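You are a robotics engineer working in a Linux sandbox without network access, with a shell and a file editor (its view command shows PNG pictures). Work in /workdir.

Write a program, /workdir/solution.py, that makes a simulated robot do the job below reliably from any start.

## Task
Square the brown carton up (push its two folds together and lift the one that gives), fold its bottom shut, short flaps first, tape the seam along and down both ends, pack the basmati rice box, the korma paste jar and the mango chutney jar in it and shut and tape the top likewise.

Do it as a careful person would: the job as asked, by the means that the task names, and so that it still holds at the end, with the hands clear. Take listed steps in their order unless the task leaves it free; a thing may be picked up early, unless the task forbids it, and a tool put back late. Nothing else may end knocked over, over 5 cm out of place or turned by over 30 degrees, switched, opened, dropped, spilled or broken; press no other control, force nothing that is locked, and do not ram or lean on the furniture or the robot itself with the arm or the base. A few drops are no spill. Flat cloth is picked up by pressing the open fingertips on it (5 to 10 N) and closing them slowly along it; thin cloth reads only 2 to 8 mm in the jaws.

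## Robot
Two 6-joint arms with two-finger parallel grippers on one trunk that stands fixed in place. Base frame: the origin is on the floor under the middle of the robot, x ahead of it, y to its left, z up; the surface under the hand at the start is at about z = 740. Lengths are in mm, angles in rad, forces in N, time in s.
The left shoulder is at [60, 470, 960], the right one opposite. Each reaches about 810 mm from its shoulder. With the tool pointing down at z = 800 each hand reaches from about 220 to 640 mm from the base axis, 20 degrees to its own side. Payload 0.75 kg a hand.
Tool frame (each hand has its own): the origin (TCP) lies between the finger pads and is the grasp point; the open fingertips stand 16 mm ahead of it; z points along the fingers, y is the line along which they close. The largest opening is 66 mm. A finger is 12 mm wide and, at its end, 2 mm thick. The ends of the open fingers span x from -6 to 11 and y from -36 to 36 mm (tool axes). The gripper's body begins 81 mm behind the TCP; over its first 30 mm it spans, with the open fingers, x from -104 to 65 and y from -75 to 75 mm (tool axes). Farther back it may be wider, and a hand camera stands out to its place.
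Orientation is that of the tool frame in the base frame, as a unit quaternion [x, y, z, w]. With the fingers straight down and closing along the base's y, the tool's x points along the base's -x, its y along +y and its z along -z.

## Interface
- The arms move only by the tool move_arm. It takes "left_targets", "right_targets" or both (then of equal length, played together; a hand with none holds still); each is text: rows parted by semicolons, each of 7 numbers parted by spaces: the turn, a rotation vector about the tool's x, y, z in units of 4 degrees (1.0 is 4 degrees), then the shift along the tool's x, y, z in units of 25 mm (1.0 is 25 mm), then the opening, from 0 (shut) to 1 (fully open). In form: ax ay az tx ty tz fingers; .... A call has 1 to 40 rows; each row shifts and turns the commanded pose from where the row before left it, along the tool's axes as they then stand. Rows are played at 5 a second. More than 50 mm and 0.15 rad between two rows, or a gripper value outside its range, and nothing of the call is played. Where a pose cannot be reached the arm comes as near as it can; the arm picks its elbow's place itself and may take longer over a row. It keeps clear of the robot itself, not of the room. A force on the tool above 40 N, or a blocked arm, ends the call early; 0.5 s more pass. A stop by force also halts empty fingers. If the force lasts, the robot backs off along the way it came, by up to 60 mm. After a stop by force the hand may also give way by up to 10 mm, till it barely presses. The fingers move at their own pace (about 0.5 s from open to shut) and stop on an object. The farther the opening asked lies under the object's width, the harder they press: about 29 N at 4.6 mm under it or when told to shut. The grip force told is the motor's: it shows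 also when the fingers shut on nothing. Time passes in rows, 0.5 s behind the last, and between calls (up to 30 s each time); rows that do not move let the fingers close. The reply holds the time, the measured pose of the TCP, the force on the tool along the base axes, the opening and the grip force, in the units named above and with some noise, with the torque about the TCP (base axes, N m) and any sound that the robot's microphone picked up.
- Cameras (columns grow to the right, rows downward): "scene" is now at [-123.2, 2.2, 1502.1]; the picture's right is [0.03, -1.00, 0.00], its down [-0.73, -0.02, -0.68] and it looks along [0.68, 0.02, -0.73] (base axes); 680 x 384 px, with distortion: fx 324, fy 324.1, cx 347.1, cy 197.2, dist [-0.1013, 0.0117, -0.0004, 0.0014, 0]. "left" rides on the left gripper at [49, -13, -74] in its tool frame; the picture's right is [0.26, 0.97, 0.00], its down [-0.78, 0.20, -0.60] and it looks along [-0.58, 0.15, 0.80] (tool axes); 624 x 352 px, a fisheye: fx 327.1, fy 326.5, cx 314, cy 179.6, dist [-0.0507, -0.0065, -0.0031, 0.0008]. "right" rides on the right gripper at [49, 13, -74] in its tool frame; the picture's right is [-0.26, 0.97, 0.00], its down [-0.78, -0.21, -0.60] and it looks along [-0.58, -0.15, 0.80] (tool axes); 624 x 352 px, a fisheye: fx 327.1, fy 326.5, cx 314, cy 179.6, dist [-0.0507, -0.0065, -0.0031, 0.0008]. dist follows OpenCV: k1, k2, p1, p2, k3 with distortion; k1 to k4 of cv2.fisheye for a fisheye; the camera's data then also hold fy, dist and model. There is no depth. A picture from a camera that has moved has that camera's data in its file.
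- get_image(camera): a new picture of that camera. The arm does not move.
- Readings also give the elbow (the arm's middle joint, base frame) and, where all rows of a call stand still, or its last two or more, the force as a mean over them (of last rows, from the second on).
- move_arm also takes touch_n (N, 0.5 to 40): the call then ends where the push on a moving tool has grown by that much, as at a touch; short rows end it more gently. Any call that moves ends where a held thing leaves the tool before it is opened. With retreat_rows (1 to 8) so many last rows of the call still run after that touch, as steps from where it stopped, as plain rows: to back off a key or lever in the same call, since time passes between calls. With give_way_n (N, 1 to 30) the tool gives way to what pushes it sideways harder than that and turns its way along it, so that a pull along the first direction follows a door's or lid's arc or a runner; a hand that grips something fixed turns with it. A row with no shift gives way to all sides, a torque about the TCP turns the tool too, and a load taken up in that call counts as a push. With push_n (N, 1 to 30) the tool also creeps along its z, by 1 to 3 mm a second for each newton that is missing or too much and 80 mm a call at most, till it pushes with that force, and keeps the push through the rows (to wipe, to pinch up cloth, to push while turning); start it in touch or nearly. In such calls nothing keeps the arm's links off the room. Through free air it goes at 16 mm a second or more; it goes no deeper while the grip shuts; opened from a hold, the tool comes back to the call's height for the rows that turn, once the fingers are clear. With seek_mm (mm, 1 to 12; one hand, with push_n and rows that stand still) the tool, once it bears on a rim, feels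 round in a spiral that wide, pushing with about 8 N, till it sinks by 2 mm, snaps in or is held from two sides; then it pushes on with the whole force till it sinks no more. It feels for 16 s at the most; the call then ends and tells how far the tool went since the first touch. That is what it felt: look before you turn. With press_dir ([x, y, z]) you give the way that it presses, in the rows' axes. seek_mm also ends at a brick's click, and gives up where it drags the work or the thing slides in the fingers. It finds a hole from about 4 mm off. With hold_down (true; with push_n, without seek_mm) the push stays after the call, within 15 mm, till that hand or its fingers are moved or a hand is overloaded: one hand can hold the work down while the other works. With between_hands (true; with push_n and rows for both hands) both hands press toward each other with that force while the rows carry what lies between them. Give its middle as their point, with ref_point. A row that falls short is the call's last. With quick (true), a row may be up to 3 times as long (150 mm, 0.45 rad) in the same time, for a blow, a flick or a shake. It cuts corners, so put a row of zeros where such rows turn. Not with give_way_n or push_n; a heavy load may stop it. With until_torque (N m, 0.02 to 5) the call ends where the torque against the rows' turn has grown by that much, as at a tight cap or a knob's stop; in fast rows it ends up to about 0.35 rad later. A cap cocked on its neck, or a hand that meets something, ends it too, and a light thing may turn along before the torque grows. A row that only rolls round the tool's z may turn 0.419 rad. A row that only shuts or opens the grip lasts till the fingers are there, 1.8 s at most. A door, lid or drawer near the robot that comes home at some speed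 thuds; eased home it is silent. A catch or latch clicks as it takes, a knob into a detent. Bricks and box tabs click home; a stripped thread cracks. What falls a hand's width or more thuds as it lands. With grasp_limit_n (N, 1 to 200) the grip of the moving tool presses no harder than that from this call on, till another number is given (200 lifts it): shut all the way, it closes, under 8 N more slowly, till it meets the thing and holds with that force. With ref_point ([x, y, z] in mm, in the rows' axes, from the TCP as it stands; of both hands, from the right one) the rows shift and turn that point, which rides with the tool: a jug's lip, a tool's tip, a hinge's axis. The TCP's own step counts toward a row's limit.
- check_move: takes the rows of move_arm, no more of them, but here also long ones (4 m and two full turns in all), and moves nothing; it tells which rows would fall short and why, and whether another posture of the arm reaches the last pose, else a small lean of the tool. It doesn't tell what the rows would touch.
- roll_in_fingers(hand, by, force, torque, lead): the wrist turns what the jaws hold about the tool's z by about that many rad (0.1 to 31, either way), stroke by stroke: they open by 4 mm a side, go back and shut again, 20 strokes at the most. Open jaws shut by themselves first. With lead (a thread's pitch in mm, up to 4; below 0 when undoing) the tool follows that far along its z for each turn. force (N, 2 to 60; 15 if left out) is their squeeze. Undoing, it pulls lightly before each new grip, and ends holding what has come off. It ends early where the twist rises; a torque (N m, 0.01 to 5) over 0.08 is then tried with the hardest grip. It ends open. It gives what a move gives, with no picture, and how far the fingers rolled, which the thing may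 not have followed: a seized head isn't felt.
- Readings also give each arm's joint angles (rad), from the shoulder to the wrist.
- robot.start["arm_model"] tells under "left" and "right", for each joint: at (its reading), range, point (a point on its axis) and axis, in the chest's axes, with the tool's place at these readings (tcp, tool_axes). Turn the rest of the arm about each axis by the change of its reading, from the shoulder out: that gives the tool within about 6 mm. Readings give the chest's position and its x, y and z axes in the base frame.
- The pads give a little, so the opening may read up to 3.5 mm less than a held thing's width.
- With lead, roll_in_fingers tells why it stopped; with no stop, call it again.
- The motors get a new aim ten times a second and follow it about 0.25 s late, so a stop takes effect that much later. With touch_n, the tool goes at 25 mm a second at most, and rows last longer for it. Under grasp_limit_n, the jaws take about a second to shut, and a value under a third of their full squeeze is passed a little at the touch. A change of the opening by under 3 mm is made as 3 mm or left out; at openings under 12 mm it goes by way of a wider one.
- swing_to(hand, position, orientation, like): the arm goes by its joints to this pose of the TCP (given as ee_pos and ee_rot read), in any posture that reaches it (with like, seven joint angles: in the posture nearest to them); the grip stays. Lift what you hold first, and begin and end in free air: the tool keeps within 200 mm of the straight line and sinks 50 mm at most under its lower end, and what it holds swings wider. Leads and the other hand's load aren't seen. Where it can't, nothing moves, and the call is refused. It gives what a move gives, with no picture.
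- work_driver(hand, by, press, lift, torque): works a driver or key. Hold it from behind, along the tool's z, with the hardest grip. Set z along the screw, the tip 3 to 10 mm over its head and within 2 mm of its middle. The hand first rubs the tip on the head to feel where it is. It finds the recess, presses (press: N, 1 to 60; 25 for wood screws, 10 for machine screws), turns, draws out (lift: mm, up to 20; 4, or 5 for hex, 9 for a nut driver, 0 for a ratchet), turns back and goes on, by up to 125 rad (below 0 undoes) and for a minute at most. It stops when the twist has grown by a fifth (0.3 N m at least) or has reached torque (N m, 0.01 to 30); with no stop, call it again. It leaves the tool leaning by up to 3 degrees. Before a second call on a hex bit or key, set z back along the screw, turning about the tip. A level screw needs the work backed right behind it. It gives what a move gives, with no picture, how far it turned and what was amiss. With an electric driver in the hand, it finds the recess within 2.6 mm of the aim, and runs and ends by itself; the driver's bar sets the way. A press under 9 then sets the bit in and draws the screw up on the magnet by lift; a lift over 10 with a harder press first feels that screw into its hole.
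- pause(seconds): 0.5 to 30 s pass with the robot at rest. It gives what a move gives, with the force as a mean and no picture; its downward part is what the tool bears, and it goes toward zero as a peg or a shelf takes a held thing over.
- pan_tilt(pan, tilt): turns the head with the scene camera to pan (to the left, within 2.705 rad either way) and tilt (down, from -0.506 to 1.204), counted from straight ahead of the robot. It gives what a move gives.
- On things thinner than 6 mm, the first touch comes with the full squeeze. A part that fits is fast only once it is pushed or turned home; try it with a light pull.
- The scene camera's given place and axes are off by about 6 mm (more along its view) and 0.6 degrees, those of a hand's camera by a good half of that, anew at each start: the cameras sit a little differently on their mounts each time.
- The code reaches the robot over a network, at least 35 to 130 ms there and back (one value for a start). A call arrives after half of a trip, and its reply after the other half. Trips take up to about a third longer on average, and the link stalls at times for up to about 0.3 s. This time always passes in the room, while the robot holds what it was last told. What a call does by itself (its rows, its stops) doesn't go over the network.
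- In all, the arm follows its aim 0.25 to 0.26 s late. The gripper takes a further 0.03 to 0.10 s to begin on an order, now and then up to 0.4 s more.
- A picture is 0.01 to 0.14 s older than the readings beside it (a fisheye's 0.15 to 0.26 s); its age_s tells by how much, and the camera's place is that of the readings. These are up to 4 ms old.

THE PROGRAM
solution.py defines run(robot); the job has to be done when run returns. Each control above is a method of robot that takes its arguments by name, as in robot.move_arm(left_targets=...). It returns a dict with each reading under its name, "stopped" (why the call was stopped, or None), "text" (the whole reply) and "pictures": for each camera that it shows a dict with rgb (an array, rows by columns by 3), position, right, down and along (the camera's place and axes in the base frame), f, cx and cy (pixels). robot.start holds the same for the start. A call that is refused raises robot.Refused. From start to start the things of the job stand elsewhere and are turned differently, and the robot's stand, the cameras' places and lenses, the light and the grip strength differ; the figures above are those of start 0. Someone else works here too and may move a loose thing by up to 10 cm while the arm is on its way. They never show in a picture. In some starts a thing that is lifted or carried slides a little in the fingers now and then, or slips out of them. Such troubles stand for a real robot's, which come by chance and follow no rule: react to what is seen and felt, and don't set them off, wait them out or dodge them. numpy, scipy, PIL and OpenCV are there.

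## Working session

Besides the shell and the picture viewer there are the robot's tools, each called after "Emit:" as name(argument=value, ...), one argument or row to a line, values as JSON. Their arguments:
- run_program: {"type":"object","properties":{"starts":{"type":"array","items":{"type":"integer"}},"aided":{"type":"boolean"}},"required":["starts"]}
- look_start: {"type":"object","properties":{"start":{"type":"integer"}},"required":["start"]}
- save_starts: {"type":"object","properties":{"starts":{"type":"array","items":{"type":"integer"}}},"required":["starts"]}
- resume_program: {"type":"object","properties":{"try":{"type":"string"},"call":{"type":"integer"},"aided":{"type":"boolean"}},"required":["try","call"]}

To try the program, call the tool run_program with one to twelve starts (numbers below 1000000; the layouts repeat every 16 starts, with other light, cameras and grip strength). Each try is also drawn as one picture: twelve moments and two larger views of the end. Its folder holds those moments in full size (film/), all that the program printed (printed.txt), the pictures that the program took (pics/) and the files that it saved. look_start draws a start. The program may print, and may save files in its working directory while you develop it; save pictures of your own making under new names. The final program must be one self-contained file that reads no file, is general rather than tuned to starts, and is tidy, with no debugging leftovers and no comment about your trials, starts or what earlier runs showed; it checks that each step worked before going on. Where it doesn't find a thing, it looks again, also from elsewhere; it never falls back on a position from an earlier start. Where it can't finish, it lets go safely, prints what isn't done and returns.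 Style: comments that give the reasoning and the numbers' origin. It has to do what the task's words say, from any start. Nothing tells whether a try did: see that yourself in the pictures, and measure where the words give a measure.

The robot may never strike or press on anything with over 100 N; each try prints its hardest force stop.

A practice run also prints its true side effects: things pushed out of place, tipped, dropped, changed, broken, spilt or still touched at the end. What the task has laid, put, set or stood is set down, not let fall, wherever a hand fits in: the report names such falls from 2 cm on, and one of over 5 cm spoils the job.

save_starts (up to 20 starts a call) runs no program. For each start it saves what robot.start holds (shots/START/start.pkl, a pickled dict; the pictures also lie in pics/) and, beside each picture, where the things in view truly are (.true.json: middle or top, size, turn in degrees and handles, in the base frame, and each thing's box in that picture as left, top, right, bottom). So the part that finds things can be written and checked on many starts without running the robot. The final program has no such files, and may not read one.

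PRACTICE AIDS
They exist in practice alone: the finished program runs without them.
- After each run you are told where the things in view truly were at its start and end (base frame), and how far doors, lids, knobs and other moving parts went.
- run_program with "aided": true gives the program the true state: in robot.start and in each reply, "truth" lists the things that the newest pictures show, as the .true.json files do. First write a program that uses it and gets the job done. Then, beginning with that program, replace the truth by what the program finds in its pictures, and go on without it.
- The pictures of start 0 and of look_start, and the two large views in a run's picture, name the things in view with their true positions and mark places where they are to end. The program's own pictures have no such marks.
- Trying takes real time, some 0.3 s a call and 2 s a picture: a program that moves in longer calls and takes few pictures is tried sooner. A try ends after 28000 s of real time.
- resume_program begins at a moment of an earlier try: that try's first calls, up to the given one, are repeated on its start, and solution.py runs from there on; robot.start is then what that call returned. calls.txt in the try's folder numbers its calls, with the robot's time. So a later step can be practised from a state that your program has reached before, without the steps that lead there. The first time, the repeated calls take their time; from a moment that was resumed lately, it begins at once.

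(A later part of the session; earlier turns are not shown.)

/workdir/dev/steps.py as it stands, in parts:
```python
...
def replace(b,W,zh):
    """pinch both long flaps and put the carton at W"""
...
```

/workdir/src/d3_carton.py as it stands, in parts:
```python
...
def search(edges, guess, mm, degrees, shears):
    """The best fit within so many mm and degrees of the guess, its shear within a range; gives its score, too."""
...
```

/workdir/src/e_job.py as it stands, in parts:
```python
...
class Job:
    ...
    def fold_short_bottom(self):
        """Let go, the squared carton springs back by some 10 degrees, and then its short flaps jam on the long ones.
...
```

```bash
cd /workdir && cat src/d4_eyes.py src/d3_carton.py
```

```text
class Eyes:
    """Takes the pictures and finds the things of the job in them."""

    def __init__(self, arms):
        self.arms, self.mounts = arms, {camera: np.zeros(6) for camera in CAMERAS}
        self.goods_view = None

    def shot(self, camera, scale=1):
        view = View(self.arms.call("get_image", camera=camera)["pictures"][camera], scale)
        return Shot(camera, view, self.arms.reading(camera) if camera in HANDS else None)

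    def view(self, camera="scene", scale=1):
        shot = self.shot(camera, scale)
        shot.view.eye, shot.view.axes = true_camera(shot, self.arms.offsets, self.mounts)
        return shot.view

    def calibrate(self, carton):
        """Hands and cameras are up to 20 mm and 6 degrees from where they are read; looks at the table take that out."""
        arms, shots = self.arms, [self.shot("scene")]
        # One hand comes in over the middle as the other goes out.
        for left, right in zip(LOOKS, LOOKS[::-1]):
            arms.swing({"left": pose_for("left", left).gripping(1), "right": pose_for("right", right * MIRROR).gripping(1)})
            arms.call("pause", seconds=0.5)
            shots += [self.shot(hand) for hand in HANDS]
        arms.offsets, self.mounts = calibration(shots, surface_with(carton.frame))
        for hand in HANDS:
            arms.put_at(hand, HOME[hand])

    def find(self, what, hand, detect, least, view=None):
        """Tries the head's camera, then the hand's own from four places, its picture shrunk to the head's scale."""
        score, found = detect(view or self.view())
        if score >= least:
            return found
        for x, y in ((300, 470), (420, 330), (300, 240), (360, 60)):
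            self.arms.swing({hand: within_reach(hand, Pose(vec(x, y * SIDE[hand], 1060), DOWN, 1))})
            score, found = detect(self.view(hand, 0.5))
            if score >= least:
                self.arms.put_at(hand, HOME[hand])
                return found
        raise Setback(f"the {what} is nowhere to be seen")

    def carton(self, expected, before, lost):
        """The carton after a step, which may have left it as before; with lost, it may be anywhere near."""
        ranges = {k: (int(min(pair)) - 16, min(int(max(pair)) + 16, 108 if k % 4 < 2 else 92))
                  for k, pair in enumerate(zip(expected.flaps, before.flaps)) if np.ptp(pair) > 15}
        if lost and expected.stance == BOTTOM_UP and max(expected.flaps[2:]) < 25:
            ranges = dict.fromkeys((0, 1), (-12, 108))

        def detect(view):
            edges, reach = Edges(view), (170, 44) if lost else (110, 16)
            score, carton = located(edges, expected, *reach)
            if before is not expected:
                other_score, other = located(edges, before, *reach)
                if other_score > 1.1 * score:
                    score, carton = other_score, other
            if lost and ranges:
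                carton = located(edges, fit_flaps(edges, carton, ranges), 0, 0)[1]
            return score, fit_flaps(edges, carton, ranges)

        # The score is in mm of edge, each worth about 0.3: even the shut carton has more than 350.
        return self.find("carton", "right", detect, 270)

    def carton_by_hands(self, guess, mm=0):
        """The carton while the hands hide part of it."""
        return located(Edges(self.view()), guess, mm, 12)[1]

    def carton_under_hand(self, hand, carton):
        """The carton's frame as that hand's own camera sees it, which is the right one to aim that hand by."""
        return Frame(carton.frame.c + offset_in(self.view(hand, 0.3), carton), carton.frame.psi)

    def goods(self, names, last):
        view = self.goods_view = self.view()
        return {name: self.find(name, "left", rice_in if name == RICE else lambda v: jar_in(v, name, last.get(name)), 0.5, view)
                for name in names}

    def good_under_hand(self, name, good):
        score, seen = top_in(self.view("left"), name, good)
        if score < (0.55 if name == RICE else 0.8):
            raise Setback(f"the {name} is not under the hand")
        return seen

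    def strayed_to(self, name, guess):
        seen = newly_in(self.view(), self.goods_view, name)
        return guess if seen is None else seen

    def lying(self, name, near):
        """The good if it lies on its side, else None. From anywhere but right above, a standing box looks as wide."""
        focus = vec(-63, 17, 131)    # in the tool's axes: what the camera sees between the open fingertips
        for _ in range(2):
            # At this lean the camera looks down, and the gripper's long side keeps off the trunk and the wall.
            jaws = unit(level(SHOULDER["left"] - near)) * (1 if near[0] < 420 else -1)
            axes = turn(jaws, 26) @ tool_axes(-Z, jaws)
            pose = Pose(near + (TABLE + JAR_RADIUS) * Z - axes @ focus, axes, 1)
            self.arms.swing({"left": within_reach("left", pose, pivot=focus)})
            self.arms.call("pause", seconds=0.5)
            score, good = lying_in(self.view("left", 0.5), name, near)
            near = good.p
        # Far out, the camera looks at a slant and sees a standing jar's side, but then its lid fits better.
        standing = 0 if name == RICE else top_in(self.view("left"), name, good)[0]
        return good if score > max(0.8, standing) else None

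    def room(self, name, goods):
        return room_in(self.view(), name, goods)

    def gun(self):
        return self.find("tape gun", "right", gun_in, 0.5)

    def gun_under_hand(self, gun):
        score, seen = handle_in(self.view("right"), gun)
        if score < 0.7:
            raise Setback("the tape gun is not under the hand")
        return seen

    def roller(self, guess, along):
        """The roller in the right tool's axes."""
        view, hand = self.view(), self.arms.measured("right")
        lying = hand.axes @ turn(Y, -GUN_LEAN)
        score, seen = roller_in(view, lying[:, (1, 0, 2)] * (-1, 1, -1), hand.p + hand.axes @ guess, along)
        return hand.axes.T @ (seen - hand.p) if score > 0.3 else guess

    def tape_on(self, carton):
        """The share of the seam under tape, and its lengths down both ends; the right hand looks behind the carton."""
        view = self.view()
        if tape_along(view, carton) < 0.5:
            return 0, 0, 0
        pose = Pose(carton.frame.at(-205, -15, HINGE[carton.stance] + 60), turn(Z, carton.frame.psi + 90) @ DOWN, 1)
        self.arms.swing({"right": within_reach("right", pose)})
        behind = self.view("right", 0.3)
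        behind.eye -= offset_in(behind, carton._replace(flaps=SHUT[carton.stance]))
        self.arms.put_at("right", HOME["right"])
        return tape_along(view, carton), tape_down(view, carton, 1), tape_down(behind, carton, -1)


def panels(carton):
    """Corners of the four walls and the eight flaps, in the carton's frame as (u, w, z). Each starts with its hinge."""
    to_back, to_top, height = {LYING: (Z, Y, CARD + HALF_SHORT * sin(carton.shear)),
                               BOTTOM_UP: (Y, -Z, FLAP + HALF_WALL), ON_SIDE: (-Z, -Y, HALF_SHORT + CARD),
                               UPRIGHT: (-Y, Z, HALF_WALL + CARD / 2)}[carton.stance]
    across = to_back * sin(carton.shear) - X * cos(carton.shear)
    to_left = X * sin(carton.shear) + to_back * cos(carton.shear)
    middle = (TABLE + height) * Z - (carton.stance == LYING) * HALF_SHORT * cos(carton.shear) * X
    sides = [(s * HALF_LONG * X, s * to_left, HALF_SHORT * across, HALF_WALL - SHORT_DROP) for s in (1, -1)]
    sides += [(s * HALF_SHORT * across, s * to_back, HALF_LONG * X, HALF_WALL) for s in (-1, 1)]

    def panel(start, half, length):
        return [start - half, start + half, start + half + length, start - half + length]

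    walls = [panel(middle + at + CARD * out - HALF_WALL * to_top, half + CARD * unit(half) * sin(carton.shear),
                   2 * HALF_WALL * to_top) for at, out, half, _ in sides]
    flaps = [panel(middle + at + CARD * (1 - abs(sin(angle)) / 2) * out + end * hinge * to_top, half,
                   FLAP * (end * to_top * cos(angle) - out * sin(angle)))
             for (at, out, half, hinge), end, angle in zip(sides * 2, [-1] * 4 + [1] * 4, carton.flaps)]
    return np.array(walls + flaps)


def outline(carton, eye, step=12):
    """Points on the carton's edges that the eye sees, in its frame, with their tangents and weights."""
    quads = panels(carton)
    lines = [(wall[i], wall[(i + 1) % 4], 1) for wall in quads[:2] for i in (1, 3)]
    for k, (flap, angle) in enumerate(zip(quads[4:], carton.flaps)):
        # A crease that is hardly bent hardly shows, and tape hides the edges of a shut long flap.
        lines.append((*quads[k % 4].reshape(2, 2, 3)[k // 4], np.clip(abs(angle) / 25, 0.1, 1)))
        if k % 4 < 2 or angle < 88:
            lines += [(flap[i], flap[(i + 1) % 4], 1) for i in (1, 2, 3)]
    rows = []
    for a, b, weight in lines:
        count = round(norm(b - a) / step)
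        t = (np.arange(count)[:, None] + 0.5) / count
        rows.append(np.hstack([a + t * (b - a), np.tile([*unit(b - a), weight], (count, 1))]))
    rows = np.vstack(rows)
    # A point is hidden if its line of sight passes through a panel, which is tested in the panel's own axes.
    own = np.stack([quads[:, 1] - quads[:, 0], quads[:, 3] - quads[:, 0]], 1)
    sizes = np.linalg.norm(own, axis=-1)
    own = own / sizes[..., None]
    own = np.concatenate([own, np.cross(own[:, :1], own[:, 1:])], 1)
    start = np.einsum("kij,nkj->nki", own, rows[:, None, :3] - quads[:, 0])
    sight = carton.frame.local(eye) - rows[:, :3]
    sight = np.einsum("kij,nj->nki", own, sight / np.linalg.norm(sight, axis=1, keepdims=True))
    way = -start[..., 2] / (sight[..., 2] + 1e-9)
    hit = (start + way[..., None] * sight)[..., :2]
    rows = rows[~((way > 4) & (hit > 2).all(-1) & (hit < sizes - 2).all(-1)).any(1)]
    return rows[:, :3], rows[:, 3:6], rows[:, 6]


def match(edges, carton, places, field, step=12):
    """How well the carton fits the picture at each of some places."""
    points, tangents, weights = outline(carton, edges.view.eye, step)
    # A wide search tries 35000 places, which at one go would take gigabytes.
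    return np.concatenate([edges.support(placed(points, some), turned(tangents, some), field) @ weights * step
                           for some in np.array_split(places, 1 + len(places) // 500)])


def around(frame, mm, degrees, counts):
    return lattice((*frame.c[:2], frame.psi, 0), (mm, mm, degrees, 0), (counts[0], *counts, 0))


def refined(edges, carton, shears):
    """The best fit near a rough one, by ever finer grids; gives its score, too."""
    for mm, field in ((10, edges.coarse), (5, edges.fine), (2.5, edges.fine), (1.2, edges.fine)):
        options = []
        for shear in {np.clip(carton.shear + mm * k, *shears) for k in (-0.4, -0.2, 0, 0.2, 0.4)}:
            places = around(carton.frame, mm, 0.35 * mm, (2, 2))
            scores = match(edges, carton._replace(shear=shear), places, field)
            options.append((scores.max(), shear, places[scores.argmax()]))
        score, shear, (x, y, psi, _) = max(options, key=lambda option: option[0])
        carton = carton._replace(frame=Frame((x, y), psi), shear=shear)
    return score, carton


def fit_flaps(edges, carton, ranges):
    """Turns each flap within its range to where the picture fits best; a flap that doesn't show stays as expected."""
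    place = around(carton.frame, 0, 0, (0, 0))
    for k, (least, most) in reversed(ranges.items()):
        angles = np.arange(least, most + 1, 4)
        options = [carton._replace(flaps=(*carton.flaps[:k], angle, *carton.flaps[k + 1:])) for angle in angles]
        scores = [match(edges, option, place, edges.fine, 8)[0] for option in options]
        carton = options[np.argmax(scores - np.minimum(abs(angles - carton.flaps[k]) / 2, 20))]
    return carton


def search(edges, guess, mm, degrees, shears):
    """The best fit within so many mm and degrees of the guess, its shear within a range; gives its score, too."""
    places = around(guess.frame, mm, degrees, (int(np.ceil(mm / 9)), int(np.ceil(degrees / 4))))
    found = []
    for shear in np.linspace(*shears, 1 + int(np.ptp(shears) / 5)):
        scores = match(edges, guess._replace(shear=shear), places, edges.coarse, 20)
        found += [(scores[i], shear, places[i]) for i in np.argsort(-scores)[:20]]
    starts = []
    for _, shear, (x, y, psi, _) in sorted(found, key=lambda option: -option[0]):
        frame = Frame((x, y), psi)
        if len(starts) < 4 and not any(frame.near(other.frame, 15, 6) and abs(shear - other.shear) < 8 for other in starts):
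            starts.append(guess._replace(frame=frame, shear=shear))
    return max((refined(edges, start, shears) for start in starts), key=lambda option: option[0])


def located(edges, guess, mm, degrees):
    """The carton near the guess, or within so many mm and degrees of it if it clearly fits better there."""
    if max(guess.flaps[:2]) > 50:
        shears = 90, 90
    elif guess.shear < 5:
        shears = 2, 2
    else:
        shears = max(2, guess.shear - 20), guess.shear + 20
    score, carton = search(edges, guess, 27, 8, shears)
    if mm:
        _, far = search(edges, guess, mm, degrees, shears if degrees > 30 else (carton.shear,) * 2)
        far_score, far = refined(edges, far, shears)
        if far_score > 1.1 * score + 15:
            return far_score, far
    return score, carton


def offset_in(view, carton):
    """How far from its known place a hand's camera sees the carton."""
    edges, known = Edges(view), (*carton.frame.c[:2], carton.frame.psi, 0)
    _, place = climb(lambda places: match(edges, carton, places, edges.coarse, 6),
                     lattice(known, (28, 28, 0, 12), (7, 7, 0, 2)), (3, 3, 2, 4), 2)
    return (place - known)[[0, 1, 3]]


def tape_down(view, carton, end):
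    """How far the tape runs down an end wall (1: left, -1: right), as a strip more vivid than the card beside it."""
    w, depth = np.meshgrid(np.arange(-60, 61, 2), np.arange(14, 70, 2))
    wall = carton.frame.at(end * (HALF_LONG + CARD), w[..., None], HINGE[carton.stance] - depth[..., None])
    vivid = view.sample(tints(view), wall).sum(-1)
    taped = (vivid > np.percentile(vivid, 30, axis=1, keepdims=True) + 0.13).sum(1) >= 15
    return 12 + 2 * int(np.cumprod(taped).sum()) if taped[0] else 0


def tape_along(view, carton):
    """The share of the seam that has tape on both its sides. Glare changes the tape's hue, but it stays more vivid than card."""
    u, w = np.meshgrid(np.linspace(-100, 100, 41), (-4, 4, -52, 52), indexing="ij")
    vivid = view.sample(tints(view), carton.frame.at(u[..., None], w[..., None], HINGE[carton.stance] + 2)).sum(-1)
    return (vivid[:, :2].min(1) > max(0, *np.median(vivid[:, 2:], 0)) + 0.35).mean()
```

```bash
cd /workdir && cat src/b_arms.py; cat bld
```

```text
# ------------------------------------------------------------------------------------------------
# The arms
# ------------------------------------------------------------------------------------------------

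# Sizes from robot.start["arm_model"]. The upper arm is cranked by 60 mm over its 300 mm.
SHOULDER = {h: vec(60, 470 * SIDE[h], 960) for h in HANDS}
UPPER_ARM, FOREARM, WRIST_TO_TCP = 305.9, 300.0, 199.7
CRANK = np.degrees(np.arctan2(60, 300))
JOINT_LOW = vec(-172, -102, 4, -172, -103, -173)
JOINT_HIGH = vec(172, 69.5, 176, 172, 124, 173)
# From shoulder to wrist. A straighter arm magnifies its joints' friction till the robot stops it for force.
STRETCH, FULL_STRETCH = 575, 597
TIP = 16             # the fingertips stand this far ahead of the TCP
OPENING = 66
DOWN = tool_axes(-Z, Y)


class Pose(namedtuple("Pose", "p axes grip", defaults=[None])):
    """The TCP's place, the tool's axes and the opening (0 to 1; None leaves it as it is)."""

    def shifted(self, step):
        return self._replace(p=self.p + step)

    def turned(self, axis, degrees, pivot=np.zeros(3)):
        """Turned about a point that is given in the tool's axes."""
        axes = turn(axis, degrees) @ self.axes
        return Pose(self.p + (self.axes - axes) @ pivot, axes, self.grip)

    def gripping(self, grip):
        return self._replace(grip=grip)


# Straight ahead of each shoulder the arms hide nothing of the work from the head's camera.
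HOME = {h: Pose(vec(300, 470 * SIDE[h], 1060), DOWN) for h in HANDS}


def stretch(hand, pose):
    return norm(pose.p - WRIST_TO_TCP * pose.axes[:, 2] - SHOULDER[hand])


def joints_for(hand, pose, limit=FULL_STRETCH):
    """Waist, shoulder, elbow, roll, pitch and twist for a pose, with the elbow up; None if too far."""
    d = pose.p - WRIST_TO_TCP * pose.axes[:, 2] - SHOULDER[hand]
    length = norm(d)
    if length > limit:
        return None
    ahead = unit(level(d))
    side = np.cross(Z, ahead)
    rise = np.arctan2(d[2], d @ ahead) + np.arccos(
        min(1, (UPPER_ARM ** 2 + length ** 2 - FOREARM ** 2) / (2 * UPPER_ARM * length)))
    fore = unit(d - UPPER_ARM * (ahead * np.cos(rise) + Z * np.sin(rise)))
    shoulder = 90 - np.degrees(rise) - CRANK
    elbow = 90 - np.degrees(np.arctan2(fore[2], fore @ ahead)) - shoulder
    _, y, z = pose.axes.T
    up = np.cross(fore, side)
    roll = np.arctan2(z @ side, -(z @ up))
    hinge = side * np.cos(roll) + up * np.sin(roll)
    pitch = np.arccos(np.clip(fore @ z, -1, 1))
    twist = np.arctan2(np.cross(hinge, y) @ z, hinge @ y)
    return vec(bearing(ahead), shoulder, elbow, *np.degrees([roll, pitch, twist]))


def pose_for(hand, joints):
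    waist, shoulder, elbow, roll, pitch, twist = joints
    ahead, side = heading(waist), heading(waist + 90)
    upper = ahead * sin(shoulder + CRANK) + Z * cos(shoulder + CRANK)
    fore = ahead * sin(shoulder + elbow) + Z * cos(shoulder + elbow)
    up = np.cross(fore, side)
    z = fore * cos(pitch) + (side * sin(roll) - up * cos(roll)) * sin(pitch)
    hinge = side * cos(roll) + up * sin(roll)
    y = hinge * cos(twist) + np.cross(z, hinge) * sin(twist)
    return Pose(SHOULDER[hand] + UPPER_ARM * upper + FOREARM * fore + WRIST_TO_TCP * z, tool_axes(z, y))


def bent(hand, pose, angles):
    """The pose that the arm takes when each of its joints turns by a further angle."""
    return pose_for(hand, joints_for(hand, pose, np.inf) + angles).gripping(pose.grip)


def within_reach(hand, pose, axis=None, limit=STRETCH, pivot=np.zeros(3)):
    """The pose, leaned (about the given axis, else toward the shoulder) till the arm reaches it."""
    if axis is None:
        axis = np.cross(pose.axes[:, 2], SHOULDER[hand] - pose.p)
    for degrees in range(60):
        leaned = min((pose.turned(axis, sign * degrees, pivot) for sign in (1, -1)),
                     key=lambda option: stretch(hand, option))
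        if stretch(hand, leaned) <= limit and joints_for(hand, leaned)[1] <= 66:
            return leaned
    raise Setback(f"the {hand} hand cannot reach {pose.p.round()}")


def either_way(hand, pose, twist):
    """The jaws grip alike after half a turn: the way round that leaves the last joint nearer to twist."""
    def miss(option):
        return abs(joints_for(hand, within_reach(hand, option))[5] - twist)
    return min((pose, pose._replace(axes=pose.axes @ turn(Z, 180))), key=miss)


def fingers_at(hand, tip, outward, lean, camera, grip=0):
    """Fingertips at a point, the wrist leaned outward, the hand's camera turned from there by so many degrees."""
    x = turn(Z, camera) @ outward
    axes = turn(np.cross(Z, outward), lean) @ tool_axes(-Z, np.cross(-Z, x))
    return within_reach(hand, Pose(tip - TIP * axes[:, 2], axes, grip))


def overreach(hand, point, force):
    """How far beyond a point the soft arm must aim to push on it with a force (N).

    The waist gives about 0.75 degrees per N m and shoulder and elbow a third of that; along the
    arm only the wrist gives.
    """
    out = level(point - SHOULDER[hand])
    lever = out @ out / 1000
    ahead = unit(out)
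    side = np.cross(Z, ahead)
    return (side * (force @ side) * (0.013 * lever + 0.3) + ahead * (force @ ahead) * 0.3
            + Z * force[2] * (0.0045 * lever + 0.2))


class Arms:
    """Moves the arms by absolute poses. The robot takes steps from its last aim, so that is kept here.

    Each joint truly stands some degrees from its reading. All poses outside this class are true ones.
    """

    def __init__(self, robot):
        self.robot, self.reply = robot, robot.start
        self.offsets = {h: np.zeros(6) for h in HANDS}
        self.aim = {h: self.measured(h).gripping(min(1, self.width(h) / OPENING)) for h in HANDS}

    def call(self, control, **arguments):
        try:
            reply = getattr(self.robot, control)(**arguments)
        except self.robot.Refused as refusal:
            raise Setback(f"{control} was refused: {refusal}") from None
        if "left_ee_pos" in reply:
            self.reply = reply
        return reply

    def reading(self, hand):
        return Pose(vec(*self.reply[hand + "_ee_pos"]), Rotation.from_quat(self.reply[hand + "_ee_rot"]).as_matrix())

    def measured(self, hand):
        return bent(hand, self.reading(hand), self.offsets[hand])

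    def as_read(self, hand, pose):
        return bent(hand, pose, -self.offsets[hand])

    def width(self, hand):
        return self.reply[hand + "_width"]

    def holds(self, hand):
        return self.aim[hand].grip == 0 and self.width(hand) > 1.5

    def force(self, hand):
        return vec(*self.reply[hand + "_contact_force"])

    def heard(self, sound):
        return sound in (self.reply.get("heard") or "")

    def play(self, paths, **options):
        """Plays a pose a row for each hand. A call that ends early is a setback."""
        for hand, path in paths.items():
            joints = [joints_for(hand, pose) for pose in path]
            if any(q is None or (q < JOINT_LOW).any() or (q > JOINT_HIGH).any() for q in joints):
                raise Setback(f"the {hand} arm cannot follow its way to {path[-1].p.round()}")
        for first in range(0, max(map(len, paths.values())), 40):
            rows = {}
            for hand, path in paths.items():
                lines = []
                for pose in path[first:first + 40]:
                    pose = pose.gripping(self.aim[hand].grip if pose.grip is None else pose.grip)
                    start, end = self.as_read(hand, self.aim[hand]), self.as_read(hand, pose)
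                    spin = np.degrees(Rotation.from_matrix(start.axes.T @ end.axes).as_rotvec()) / 4
                    shift = start.axes.T @ (end.p - start.p) / 25
                    lines.append(" ".join(f"{n:.4f}" for n in (*spin, *shift, pose.grip)))
                    self.aim[hand] = pose
                rows[hand + "_targets"] = ";".join(lines)
            reply = self.call("move_arm", **rows, **options)
            if reply["stopped"] or "out of reach" in reply["text"] or "clear of" in reply["text"]:
                for hand in paths:
                    self.aim[hand] = self.measured(hand).gripping(self.aim[hand].grip)
                why = reply["stopped"] or "an arm fell short of its way"
                raise Slip(why) if "left the tool" in why else Setback(why)

    def glide(self, ways, step=30, spin=6, rest=0, **options):
        """Straight lines through each hand's pose or poses, the hands abreast, at most step mm and spin degrees a row."""
        ways = {h: [way] if isinstance(way, Pose) else way for h, way in ways.items()}
        paths = {h: [self.aim[h]] for h in ways}
        for goals in zip(*ways.values()):
            legs = [(paths[h][-1], goal) for h, goal in zip(ways, goals)]
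            count = int(np.ceil(max(max(norm(b.p - a.p) / step, angle_between(a.axes, b.axes) / spin, 1)
                                    for a, b in legs)))
            for hand, (a, b) in zip(ways, legs):
                swing = Rotation.from_matrix(a.axes.T @ b.axes).as_rotvec()
                paths[hand] += [Pose(a.p + (b.p - a.p) * t, a.axes @ Rotation.from_rotvec(swing * t).as_matrix(), b.grip)
                                for t in np.arange(1, count + 1) / count]
        self.play({h: path[1:] + path[-1:] * rest for h, path in paths.items()}, **options)

    def shift(self, steps, **options):
        self.glide({h: self.aim[h].shifted(step) for h, step in steps.items()}, **options)

    def raised(self, hand, height):
        """The hand's aim, straight up to at least this height, leaned if the arm needs that."""
        return within_reach(hand, self.aim[hand].shifted(Z * max(0, height - self.aim[hand].p[2])))

    def grip(self, openings):
        """Four still rows let the fingers get there."""
        self.glide({h: self.aim[h].gripping(opening) for h, opening in openings.items()}, rest=3)

    def let_go(self, openings):
        """Takes the sideways strain out of the arms first, or they would spring off and take a light thing along."""
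        self.glide({h: [self.aim[h].shifted(level(self.measured(h).p - self.aim[h].p)).gripping(grip)
                        for grip in (self.aim[h].grip, opening)] for h, opening in openings.items()}, rest=3)

    def swing(self, goals, step=42, spin=7.5):
        """Through free air by the joints, which takes a long turn of the tool the way round that the wrist allows."""
        ends = {h: (joints_for(h, self.aim[h]), joints_for(h, goal)) for h, goal in goals.items()}
        if any(q is None for pair in ends.values() for q in pair):
            raise Setback("a pose is out of reach")
        count = 1
        while True:
            paths = {h: [pose_for(h, a + (b - a) * t).gripping(goals[h].grip) for t in np.linspace(0, 1, count + 1)]
                     for h, (a, b) in ends.items()}
            if all(norm(b.p - a.p) < step and angle_between(a.axes, b.axes) < spin
                   for path in paths.values() for a, b in zip(path, path[1:])):
                return self.play({h: path[1:] for h, path in paths.items()})
            count += 1 + count // 6

    def put_at(self, hand, pose):
        """The robot's own joint move. Its aim is absolute, so it also mends ours after stops and pushes."""
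        goal, sign = self.as_read(hand, pose), -SIDE[hand]
        waist, shoulder, elbow, roll, pitch, twist = np.radians(joints_for(hand, goal, np.inf))
        self.call("swing_to", hand=hand, position=goal.p.tolist(),
                  orientation=Rotation.from_matrix(goal.axes).as_quat().tolist(),
                  like=[float(q) for q in (sign * waist, shoulder, 0, elbow, sign * roll, pitch, sign * twist)])
        self.aim[hand] = pose.gripping(self.aim[hand].grip)

    def settle(self, points, weights=(1, 1, 0), within=5):
        """Weight and friction leave the tool off its aim: move the aim by the miss. Friction swallows less than 5 mm."""
        for _ in range(2):
            misses = {h: (point - self.measured(h).p) * weights for h, point in points.items()}
            misses = {h: miss for h, miss in misses.items() if norm(miss) > within}
            if not misses:
                return
            self.shift(misses, step=8, rest=1)

    def set_down(self, heights, doubt=4):
        """Lowers hands, which should come to bear within doubt mm of those heights, till they stop following their aim."""
        self.shift({h: Z * min(0, z + 9 - self.measured(h).p[2]) for h, z in heights.items()}, step=8, rest=1)
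        sinking = list(heights)
        free = {h: self.force(h)[2] for h in heights}
        for _ in range(11):
            before = {h: self.measured(h).p[2] for h in sinking}
            self.shift({h: -4 * Z for h in sinking}, rest=1)
            borne = {h: self.force(h)[2] - max(free[h], 4) for h in sinking}
            # Well above the table, a hand that stands still is more likely held by its joints' friction.
            sinking = [h for h in sinking if (borne[h] < 14 if before[h] > heights[h] + doubt
                                              else borne[h] < 5 and before[h] - self.measured(h).p[2] > 1.5)]
            if not sinking:
                return
        raise Setback(f"the {sinking[0]} hand does not come down where the table should be")

    @staticmethod
    def aside(hand, pose, height):
        """A pose over the work and nearer to the hand's shoulder, where the tool can turn clear of the other hand."""
        p = pose.p + 110 * unit(level(SHOULDER[hand] - pose.p))
        return within_reach(hand, pose._replace(p=vec(p[0], p[1], max(p[2], height))))

    def come(self, goals, height):
        """From home to poses over the work, whose highest part the fingertips clear at the given height."""
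        self.swing({h: self.aside(h, goal, height) for h, goal in goals.items()})
        self.glide({h: [within_reach(h, goal.shifted(Z * max(0, height - goal.p[2]))), goal]
                    for h, goal in goals.items()}, step=25, rest=1)

    def leave(self, hands, height):
        """Straight up to the given height, aside and home."""
        ways = {}
        for hand in hands:
            over = self.raised(hand, height)
            ways[hand] = [over, self.aside(hand, over, height)]
        self.glide(ways, step=20)
        for hand in hands:
            self.put_at(hand, HOME[hand])

#!/usr/bin/env python3
# bld [stop=step] [patience=N] [last=N] [loud=step:level,...] [from=run@call] [x=extra.py] [final]
import sys,glob,os,py_compile
a=dict(x.split('=',1) if '=' in x else (x,1) for x in sys.argv[1:])
src=''.join(open(f).read() for f in sorted(glob.glob('/workdir/src/*.py')))
if 'final' not in a:
    res=None
    if 'from' in a:
        res=[(os.path.basename(sorted(glob.glob(f'/workdir/runs/{r}*'))[0]),int(c)) for r,c in (x.split('@') for x in a['from'].split(','))]
    loud={k:int(v) for k,v in (x.split(':') for x in a.get('loud','').split(',') if x)}
    src+=f"\nRESUME={res!r}; STOP={a.get('stop')!r}; PATIENCE={int(a.get('patience',3))}; LAST={int(a.get('last',99))}; LOUD={loud!r}\n"+open('/workdir/dev/over.py').read()
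    if 'x' in a: src+=open(a['x']).read()
open('/workdir/solution.py','w').write(src); py_compile.compile('/workdir/solution.py',doraise=True)
```

```bash
cd /workdir && cat dev/over.py; cat sl st; ls runs | tail -30
```

```text
# ---------------- development overlay ----------------
import os, pickle, sys, traceback, time
np.set_printoptions(precision=1, suppress=True, linewidth=220)
TRUTH = {}; FRESH = set(); N = [0]
def _short(n): return n.replace('brown carton ', '')
_call = Arms.call
def call(self, control, **k):
    N[0] += 1
    try: r = _call(self, control, **k)
    except Setback:
        N[0] -= 1; raise
    if control in ('get_image', 'move_arm') and r.get('truth'): FRESH.clear()
    for t in r.get('truth', []):
        TRUTH[_short(t['name'])] = t
        if control in ('get_image', 'move_arm'): FRESH.add(_short(t['name']))
    for l in r['text'].split('\n'):
        if not l.startswith(('time', 'left_', 'right_', 'chest', 'head pan', 'taken', 'stops so far', 'left joints allow', 'right joints allow', 'heard: rip')) or 'snap' in l or 'thud' in l: print(f'    >>[{N[0]}]', l[:250])
    if control == 'get_image':
        c = k['camera']; os.makedirs('p', exist_ok=True); p = r['pictures'][c]
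        pickle.dump((p, r.get('truth'), {a: v for a, v in self.reply.items() if a not in ('pictures', 'truth')}, dict(NOTE)), open(f'p/{N[0]:03d}{c[0]}.pkl', 'wb'))
    elif VERBOSE[0] and control in ('move_arm', 'swing_to'):
        hs = [h for h in HANDS if h + '_targets' in k or k.get('hand') == h]
        print(f'  [{N[0]}]', *[f'{h[0]} {self.measured(h).p.round().astype(int)} e{(self.measured(h).p - self.aim[h].p).round().astype(int)} F{self.force(h).round().astype(int)} w{self.width(h)} |' for h in hs], (gun_brief(self, r) if JOB[0].gun_rest else brief()) if control == 'move_arm' else '')
        if VERBOSE[0] > 1:
            if VERBOSE[0] == 2 and 'tape' in LOUD and not (JOB[0].gun_rest and self.measured('right').p[1] > -300): return r
            NOTE.clear(); NOTE['what'] = 'film'; self.call('get_image', camera='scene')
            if JOB[0].gun_rest: print('        ', gun_brief(self, r))
            for c in ('right', 'left')[:VERBOSE[0] - 2]: self.call('get_image', camera=c)
    return r
Arms.call = call
VERBOSE = [0]; NOTE = {}
WALLS = ('left', 'right', 'front', 'back')
def angles(all=False):
    return ' '.join(''.join(w[0] for w in k.split()) + f"={TRUTH[k]['now']:.0f}" for k in sorted(FRESH) if 'now' in TRUTH[k] and 1.5 < abs(TRUTH[k]['now']) and (k == "left wall" or not 88 < TRUTH[k]["now"] < 92) and k not in ('back wall', 'right wall'))
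def gun_brief(a, r):
    j = JOB[0]; f = j.carton.frame; top = vec(0, 0, HINGE.get(j.carton.stance, 0) + 2); m = a.measured('right')
    return f'est {(j.roller_at(f) - top).round().astype(int)}' + (f' true {(f.local(true_roller(TRUTH, m.axes)) - top).round().astype(int)}' if 'red tape gun' in FRESH else '') + ' RIP' * r['text'].replace('grip', '').count('rip')
def brief():
    try: c = true_carton(TRUTH, FRESH, JOB[0].carton)
    except Exception: c = None
    return (f"({c.frame.c[0]:.0f},{c.frame.c[1]:.0f}) {wrap(c.frame.psi):.0f} t{NOTE['tilt']:.0f} " if c else '') + angles()
def true_carton(T, fresh, guess=None):
    sh = next((f(T[k]['now']) for k, f in (('left wall', lambda a: a), ('right wall', lambda a: a), ('back wall', lambda a: 180 - a)) if k in fresh and 'now' in T[k]), T['left wall']['now'] if 'left wall' in T else guess.shear if guess else 90)
    d = vec(-sin(sh), -cos(sh), 0)
    mid = {'front': -76.75 * d, 'back': 76.75 * d, 'left': 111.75 * Y, 'right': -111.75 * Y}
    if sh < 60:
        o = -75 * d; n = vec(-cos(sh), sin(sh), 0); e = 3.5 * X
        mid = {'front': o, 'back': -o - e, 'left': 110 * Y - e, 'right': -110 * Y}
    A, B = [], []
    for s in WALLS:
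        k = 'brown carton' if s == 'front' else s + ' wall'
        if k in fresh: A.append(mid[s]); B.append(T[k]['centre'])
        for end, z in (('bottom', -1), ('top', 1)):
            k = f'{s} {end} flap'
            if k in fresh: A.append(mid[s] + z * Z * (51 if s in ('front', 'back') else 47)); B.append(T[k]['pivot'])
    if 'brown carton' in fresh and 'inside' in fresh:
        C = vec(*T['brown carton']['centre']); y = heading(T['brown carton']['yaw']); y = y * np.sign(y @ (guess.frame.u if guess else Y))
        A += [mid['front'] + vec(-76.5, 0, -45), mid['front'] + 100 * Y]; B += [T['inside']['top'], C + 100 * y]
    if len(A) < 3: return None
    A, B = np.array(A), np.array(B, float); R = Rotation.align_vectors(B - B.mean(0), A - A.mean(0))[0].as_matrix(); c = B.mean(0) - R @ A.mean(0)
    st = max(((LYING, -R[2, 0]), (ON_SIDE, R[2, 0]), (UPRIGHT, R[2, 2]), (BOTTOM_UP, -R[2, 2]), ('end', abs(R[2, 1]))), key=lambda x: x[1])
    if st[0] == LYING: c = c + R @ mid['front']
    flaps = tuple(T[k]['now'] if k in T else (guess.flaps[i] if guess else 0) for i, k in enumerate(f'{s} {e} flap' for e in ('bottom', 'top') for s in WALLS))
    out = Carton(st[0], Frame(c, bearing(R[:, 1]) - 90), sh, flaps); NOTE['tilt'] = np.degrees(np.arccos(min(1, st[1]))); NOTE['z'] = c[2]
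    return out
def tell(c): return f'{c.stance} {c.frame.c[:2]} psi {wrap(c.frame.psi):.1f} sh {c.shear:.0f} flaps {np.round(c.flaps).astype(int)}'
TNAME = {RICE: 'basmati rice box', KORMA: 'korma paste jar', MANGO: 'mango chutney jar'}
def true_gun(T):
    g = T['red tape gun']; return Frame(g['centre'], g['yaw'])
def true_roller(T, axes):
    g = T['red tape gun']; C = vec(*g['centre']); e = unit(C - g['handles'][0]); up = -(axes @ turn(Y, -GUN_LEAN))[:, 2]
    gz = unit(up - e * (e @ up)); gx = turn(gz, -10.36) @ e
    return C + 138 * gx - 55 * np.cross(gz, gx)
def after(cls, name, report, what=None):
    old = getattr(cls, name)
    def new(s, *a, **k):
        NOTE.clear(); NOTE.update(what=what or name, args=plain(a)); t = time.process_time()
        r = old(s, *a, **k)
        try: print(f'   [{N[0]}] {name} {time.process_time() - t:.1f}s:', report(r, *a, **k))
        except Exception as x: print(f'   [{N[0]}] {name}: (no report: {x!r})')
        return r
    new.__name__ = name; setattr(cls, name, new)
def plain(o):
    if type(o).__name__ in ('Pose', 'Carton', 'Good'): return {'_t': type(o).__name__, 'a': plain(tuple(o))}
    if isinstance(o, Frame): return {'_t': 'Frame', 'a': (o.c, o.psi)}
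    if type(o) in (list, tuple): return type(o)(map(plain, o))
    if type(o) is dict: return {k: plain(v) for k, v in o.items()}
    return o
def r_carton(c, guess, *a):
    t = true_carton(TRUTH, FRESH, guess) if TRUTH else None
    if t is None: return tell(c)
    pickle.dump((t.stance, t.frame.c, t.frame.psi, t.shear, t.flaps, NOTE['tilt'], NOTE['z']), open(f'p/{N[0]:03d}.true', 'wb'))
    d = t.frame.local(c.frame.c)[:2]; dpsi = wrap(c.frame.psi - t.frame.psi); bad = norm(d) > 12 or abs(dpsi) > 4 or abs(c.shear - t.shear) > 8 or c.stance != t.stance
    return f"{tell(c)} | err {d} {dpsi:.1f} true {t.stance if t.stance != c.stance else ''} sh {t.shear:.0f} {np.round(t.flaps).astype(int)} tilt {NOTE['tilt']:.0f}" + (' EYE-OFF' if bad else '')
def r_good(n, g):
    t = TRUTH.get(TNAME[n]); return f'{n[0]} {g.p} {g.yaw:.0f}' + (f" err {(g.p - t['centre'])[:2]} {wrap(g.yaw - t['yaw'], 180) if n == RICE else 0:.0f} z {t['centre'][2]:.0f} tilt {t.get('tilt')}" if t else '')
def r_gun(g, *a):
    t = true_gun(TRUTH) if 'red tape gun' in TRUTH else None
    return f'{g.c[:2]} {g.psi:.0f}' + (f' err {(g.c - t.c)[:2]} {wrap(g.psi - t.psi):.0f}' if t else '')
def r_roller(r, guess, *a):
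    m = JOB[0].arms.measured('right'); G = turn(Y, GUN_LEAN); f = JOB[0].carton.frame
    return f'{G @ r} guess {G @ guess} at {f.local(m.p + m.axes @ r)}' + (f' true {f.local(true_roller(TRUTH, m.axes))}' if 'red tape gun' in FRESH else '')
after(Eyes, 'calibrate', lambda r, c: ' '.join(map(str, [*JOB[0].arms.offsets.values(), *JOB[0].eyes.mounts.values()])), 'calib')
after(Eyes, 'carton', r_carton); after(Eyes, 'carton_by_hands', r_carton); after(Eyes, 'carton_under_hand', lambda r, h, c: c.frame.local(r.c)[:2])
after(Eyes, 'goods', lambda r, *a: ' | '.join(r_good(n, g) for n, g in r.items()))
after(Eyes, 'good_under_hand', lambda r, n, g: r_good(n, r), 'good'); after(Eyes, 'room', lambda *a: '')
after(Eyes, 'gun', r_gun); after(Eyes, 'gun_under_hand', r_gun, 'gun hover'); after(Eyes, 'roller', r_roller); after(Eyes, 'tape_on', lambda r, c: r)
_find = Eyes.find
def find(s, what, hand, detect, least, view=None):
    def told(v):
        r = detect(v); print(f'      {what} score {r[0]:.2f}' + (' LOW' if r[0] < least else '')); return r
    return _find(s, what, hand, told, least, view)
Eyes.find = find
import warnings; warnings.simplefilter("ignore")
JOB = []
def save(job):
    os.makedirs('state', exist_ok=True); a = job.arms
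    pickle.dump(plain(dict(job={k: v for k, v in vars(job).items() if k not in ('arms', 'eyes')}, aim=a.aim, cal=(a.offsets, job.eyes.mounts), i=STEP[0], T=TRUTH,
                           reply={k: v for k, v in a.reply.items() if k != 'pictures'})), open(f'state/{N[0]}.pkl', 'wb')); STEP[1] = N[0]
STEP = [0, 0]
class Enough(Exception): pass
_to_do, _count, _back = Job.to_do, Job.count, Job.stand_back
def to_do(s): save(s); print(f'-- @{N[0]}'); return _to_do(s)
def count(s, name):
    if name != 'setback':
        STEP[0] += 1
        if name == STOP or STEP[0] > LAST: raise Enough
        VERBOSE[0] = LOUD.get(name, 1); print(f'== {STEP[0]} {name} @{STEP[1]} t={s.arms.reply["time"]:.0f} real {time.time() - T0:.0f}')
    elif s.tries[name] >= PATIENCE: raise GiveUp('patience')
    return _count(s, name)
def where(): return ' < '.join(f'{f.name}:{f.lineno}' for f in traceback.extract_tb(sys.exc_info()[2])[::-1] if f.name not in ('new', 'call', 'go_on', 'work', 'run', 'find'))
def stand_back(s):
    print(f'!! [{N[0]}] {sys.exc_info()[1]} :: {where()}')
    NOTE.clear(); NOTE['what'] = 'film'; s.arms.call('get_image', camera='scene'); _back(s)
Job.to_do, Job.count, Job.stand_back = to_do, count, stand_back
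def revive(o):
    if isinstance(o, dict): return globals()[o['_t']](*map(revive, o['a'])) if '_t' in o else {k: revive(v) for k, v in o.items()}
    if type(o) in (list, tuple): return type(o)(map(revive, o))
    return o
def run(robot):
    old = sys.stdout; sys.stdout = open('log.txt', 'w', buffering=1)
    job = Job(robot); JOB.append(job)
    try:
        if RESUME:
            st, n = min(((revive(pickle.load(open(f'/workdir/runs/{r}/state/{c}.pkl', 'rb'))), c) for r, c in RESUME), key=lambda x: abs(x[0]['reply']['time'] - robot.start.get('time', 0)))
            vars(job).update(st['job']); job.arms.aim = st['aim']; job.arms.offsets, job.eyes.mounts = st['cal']; STEP[0] = st['i']; TRUTH.update(st['T']); N[0] = n; job.arms.reply = st['reply']
            job.tries = Counter(job.tries); job.tries['setback'] = 0; job.go_on(lost=True)
        else: job.work()
        print('== done @', N[0], f'real {time.time() - T0:.0f}')
    except Enough: print('== enough @', N[0])
    except Exception as x:
        print(f'!! END [{N[0]}] {x!r} :: {where()}')
        try: NOTE['what'] = 'film'; job.arms.call('get_image', camera='scene')
        except Exception: pass
    sys.stdout = old
T0 = time.time()
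#!/bin/bash
# sl start step [laststep] [run]: log of these steps
n=${4:-$(ls /workdir/runs | sort | tail -1 | cut -c1-3)}
awk -v a=$2 -v b=${3:-$2} '/^== [0-9]/{f=($2>=a&&$2<=b)} f' /workdir/runs/${n}_start$1/log.txt | grep -v '^  File\|^Trace\|^ *$\|^    [a-z]' | sed 's/\[ \+/[/g; s/  \+/ /g; s/ lw=90//; s/ t0//; s/ w0.0//g' | cut -c1-${W:-165}
#!/bin/bash
# st [run] : steps and failures of each start
n=${1:-$(ls /workdir/runs | sort | tail -1 | cut -c1-3)}
for d in $(ls -d /workdir/runs/${n}_* | sort -V); do echo "## $(basename $d) $(grep '^== ' $d/log.txt | awk '{printf "%s ", substr($2,1,1)~/[0-9]/ ? $2 ":" $3 : $2}' | sed 's/fold_//g; s/_bottom//g; s/make_room/room/g; s/tidy_gun/g/g; s/note_tape/ok/g')"; grep "thud\|^!!\|EYE-OFF\|LOW$2" $d/log.txt | sed 's/stopped in //; s/the force on the tool passed its limit at//; s/ (the readings are.*::/ ::/; s/; the commanded pose is now the measured one//; s/play:[0-9]* < glide:[0-9]* < //; s/\(carton[a-z_]*\) .*err \(.*\) true.*EYE-OFF/\1 EYE-OFF \2/' | awk '/LOW/{if(l++>1)next} /EYE-OFF/{if(e++>2)next} 1' | cut -c1-${W:-150}; done
149_start56
149_start64
149_start73
149_start76
149_start77
150_start43
150_start64
150_start72
150_start73
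150_start74
150_start76
150_start77
150_start79
151_start43
151_start76
152_start81
152_start82
152_start83
152_start84
152_start85
152_start86
152_start87
152_start88
152_start89
152_start90
152_start91
152_start92
153_start82
153_start85
153_start86
```

```bash
cd /workdir && cat > work/sq.py <<'E'
import sys,re,glob
for d in sorted(glob.glob('/workdir/runs/*')):
    n=int(d.split('/')[-1][:3])
    if n<int(sys.argv[1]): continue
    try: L=open(d+'/log.txt').read()
    except: continue
    m=re.search(r'== \d+ fold_short_bottom.*?(?=\n== |\Z)',L,re.S)
    if not m: continue
    t=m.group(0)
    tilts=[int(x) for x in re.findall(r'\) -?\d+ t(\d+) ',t)]
    tops=[abs(int(x)) for x in re.findall(r' [lrfb]tf=(-?\d+)',t)]
    if not tilts: continue
    rounds=len(re.findall('carton_by_hands',t))-1
    print(d.split('/')[-1].replace('_start','s'),f'T{max(tilts)} F{max(tops or [0])} r{rounds}',end=' | ')
E
python3 work/sq.py 130; echo; grep -n "== .* fold_short_bottom" runs/148_start76/log.txt
```

```text
130s40 T1 F4 r1 | 130s41 T0 F6 r1 | 130s42 T0 F6 r1 | 130s45 T0 F6 r1 | 130s46 T1 F6 r2 | 130s47 T1 F5 r1 | 130s50 T1 F5 r1 | 130s53 T1 F6 r1 | 130s54 T1 F4 r1 | 130s55 T1 F5 r1 | 131s43 T0 F9 r2 | 131s47 T1 F10 r1 | 131s48 T1 F7 r1 | 131s49 T1 F4 r1 | 131s50 T2 F7 r2 | 131s51 T1 F7 r1 | 131s52 T2 F5 r1 | 131s53 T1 F7 r2 | 131s54 T1 F5 r3 | 131s55 T1 F5 r1 | 131s56 T1 F8 r2 | 132s43 T1 F6 r2 | 133s43 T6 F2 r0 | 134s43 T3 F4 r2 | 135s43 T4 F8 r2 | 136s43 T1 F14 r2 | 136s44 T1 F8 r2 | 136s50 T2 F11 r2 | 136s53 T2 F5 r1 | 136s57 T1 F5 r1 | 136s58 T2 F11 r1 | 136s61 T1 F5 r1 | 136s62 T2 F11 r1 | 136s63 T1 F6 r1 | 136s64 T2 F10 r1 | 136s67 T2 F7 r1 | 136s68 T1 F10 r1 | 148s69 T2 F12 r1 | 148s71 T1 F4 r1 | 148s72 T1 F6 r2 | 148s73 T2 F2 r1 | 148s74 T2 F7 r2 | 148s75 T1 F11 r2 |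 148s76 T5 F18 r4 | 148s77 T2 F6 r1 | 148s78 T2 F11 r1 | 148s79 T2 F6 r3 | 148s80 T1 F7 r2 | 149s43 T2 F9 r2 | 149s56 T1 F12 r2 | 149s64 T2 F8 r1 | 149s73 T2 F7 r3 | 149s76 T2 F10 r2 | 149s77 T5 F18 r4 | 150s43 T2 F6 r2 | 150s64 T2 F6 r1 | 150s72 T2 F4 r1 | 150s73 T2 F7 r1 | 150s74 T1 F7 r3 | 150s76 T1 F10 r2 | 150s77 T2 F7 r1 | 150s79 T1 F6 r1 | 153s82 T2 F8 r2 | 153s85 T2 F7 r1 | 
142:== 7 fold_short_bottom @133 t=241 real 284
178:== 8 fold_short_bottom @164 t=309 real 371
211:== 9 fold_short_bottom @192 t=380 real 448
243:== 10 fold_short_bottom @219 t=452 real 531
```

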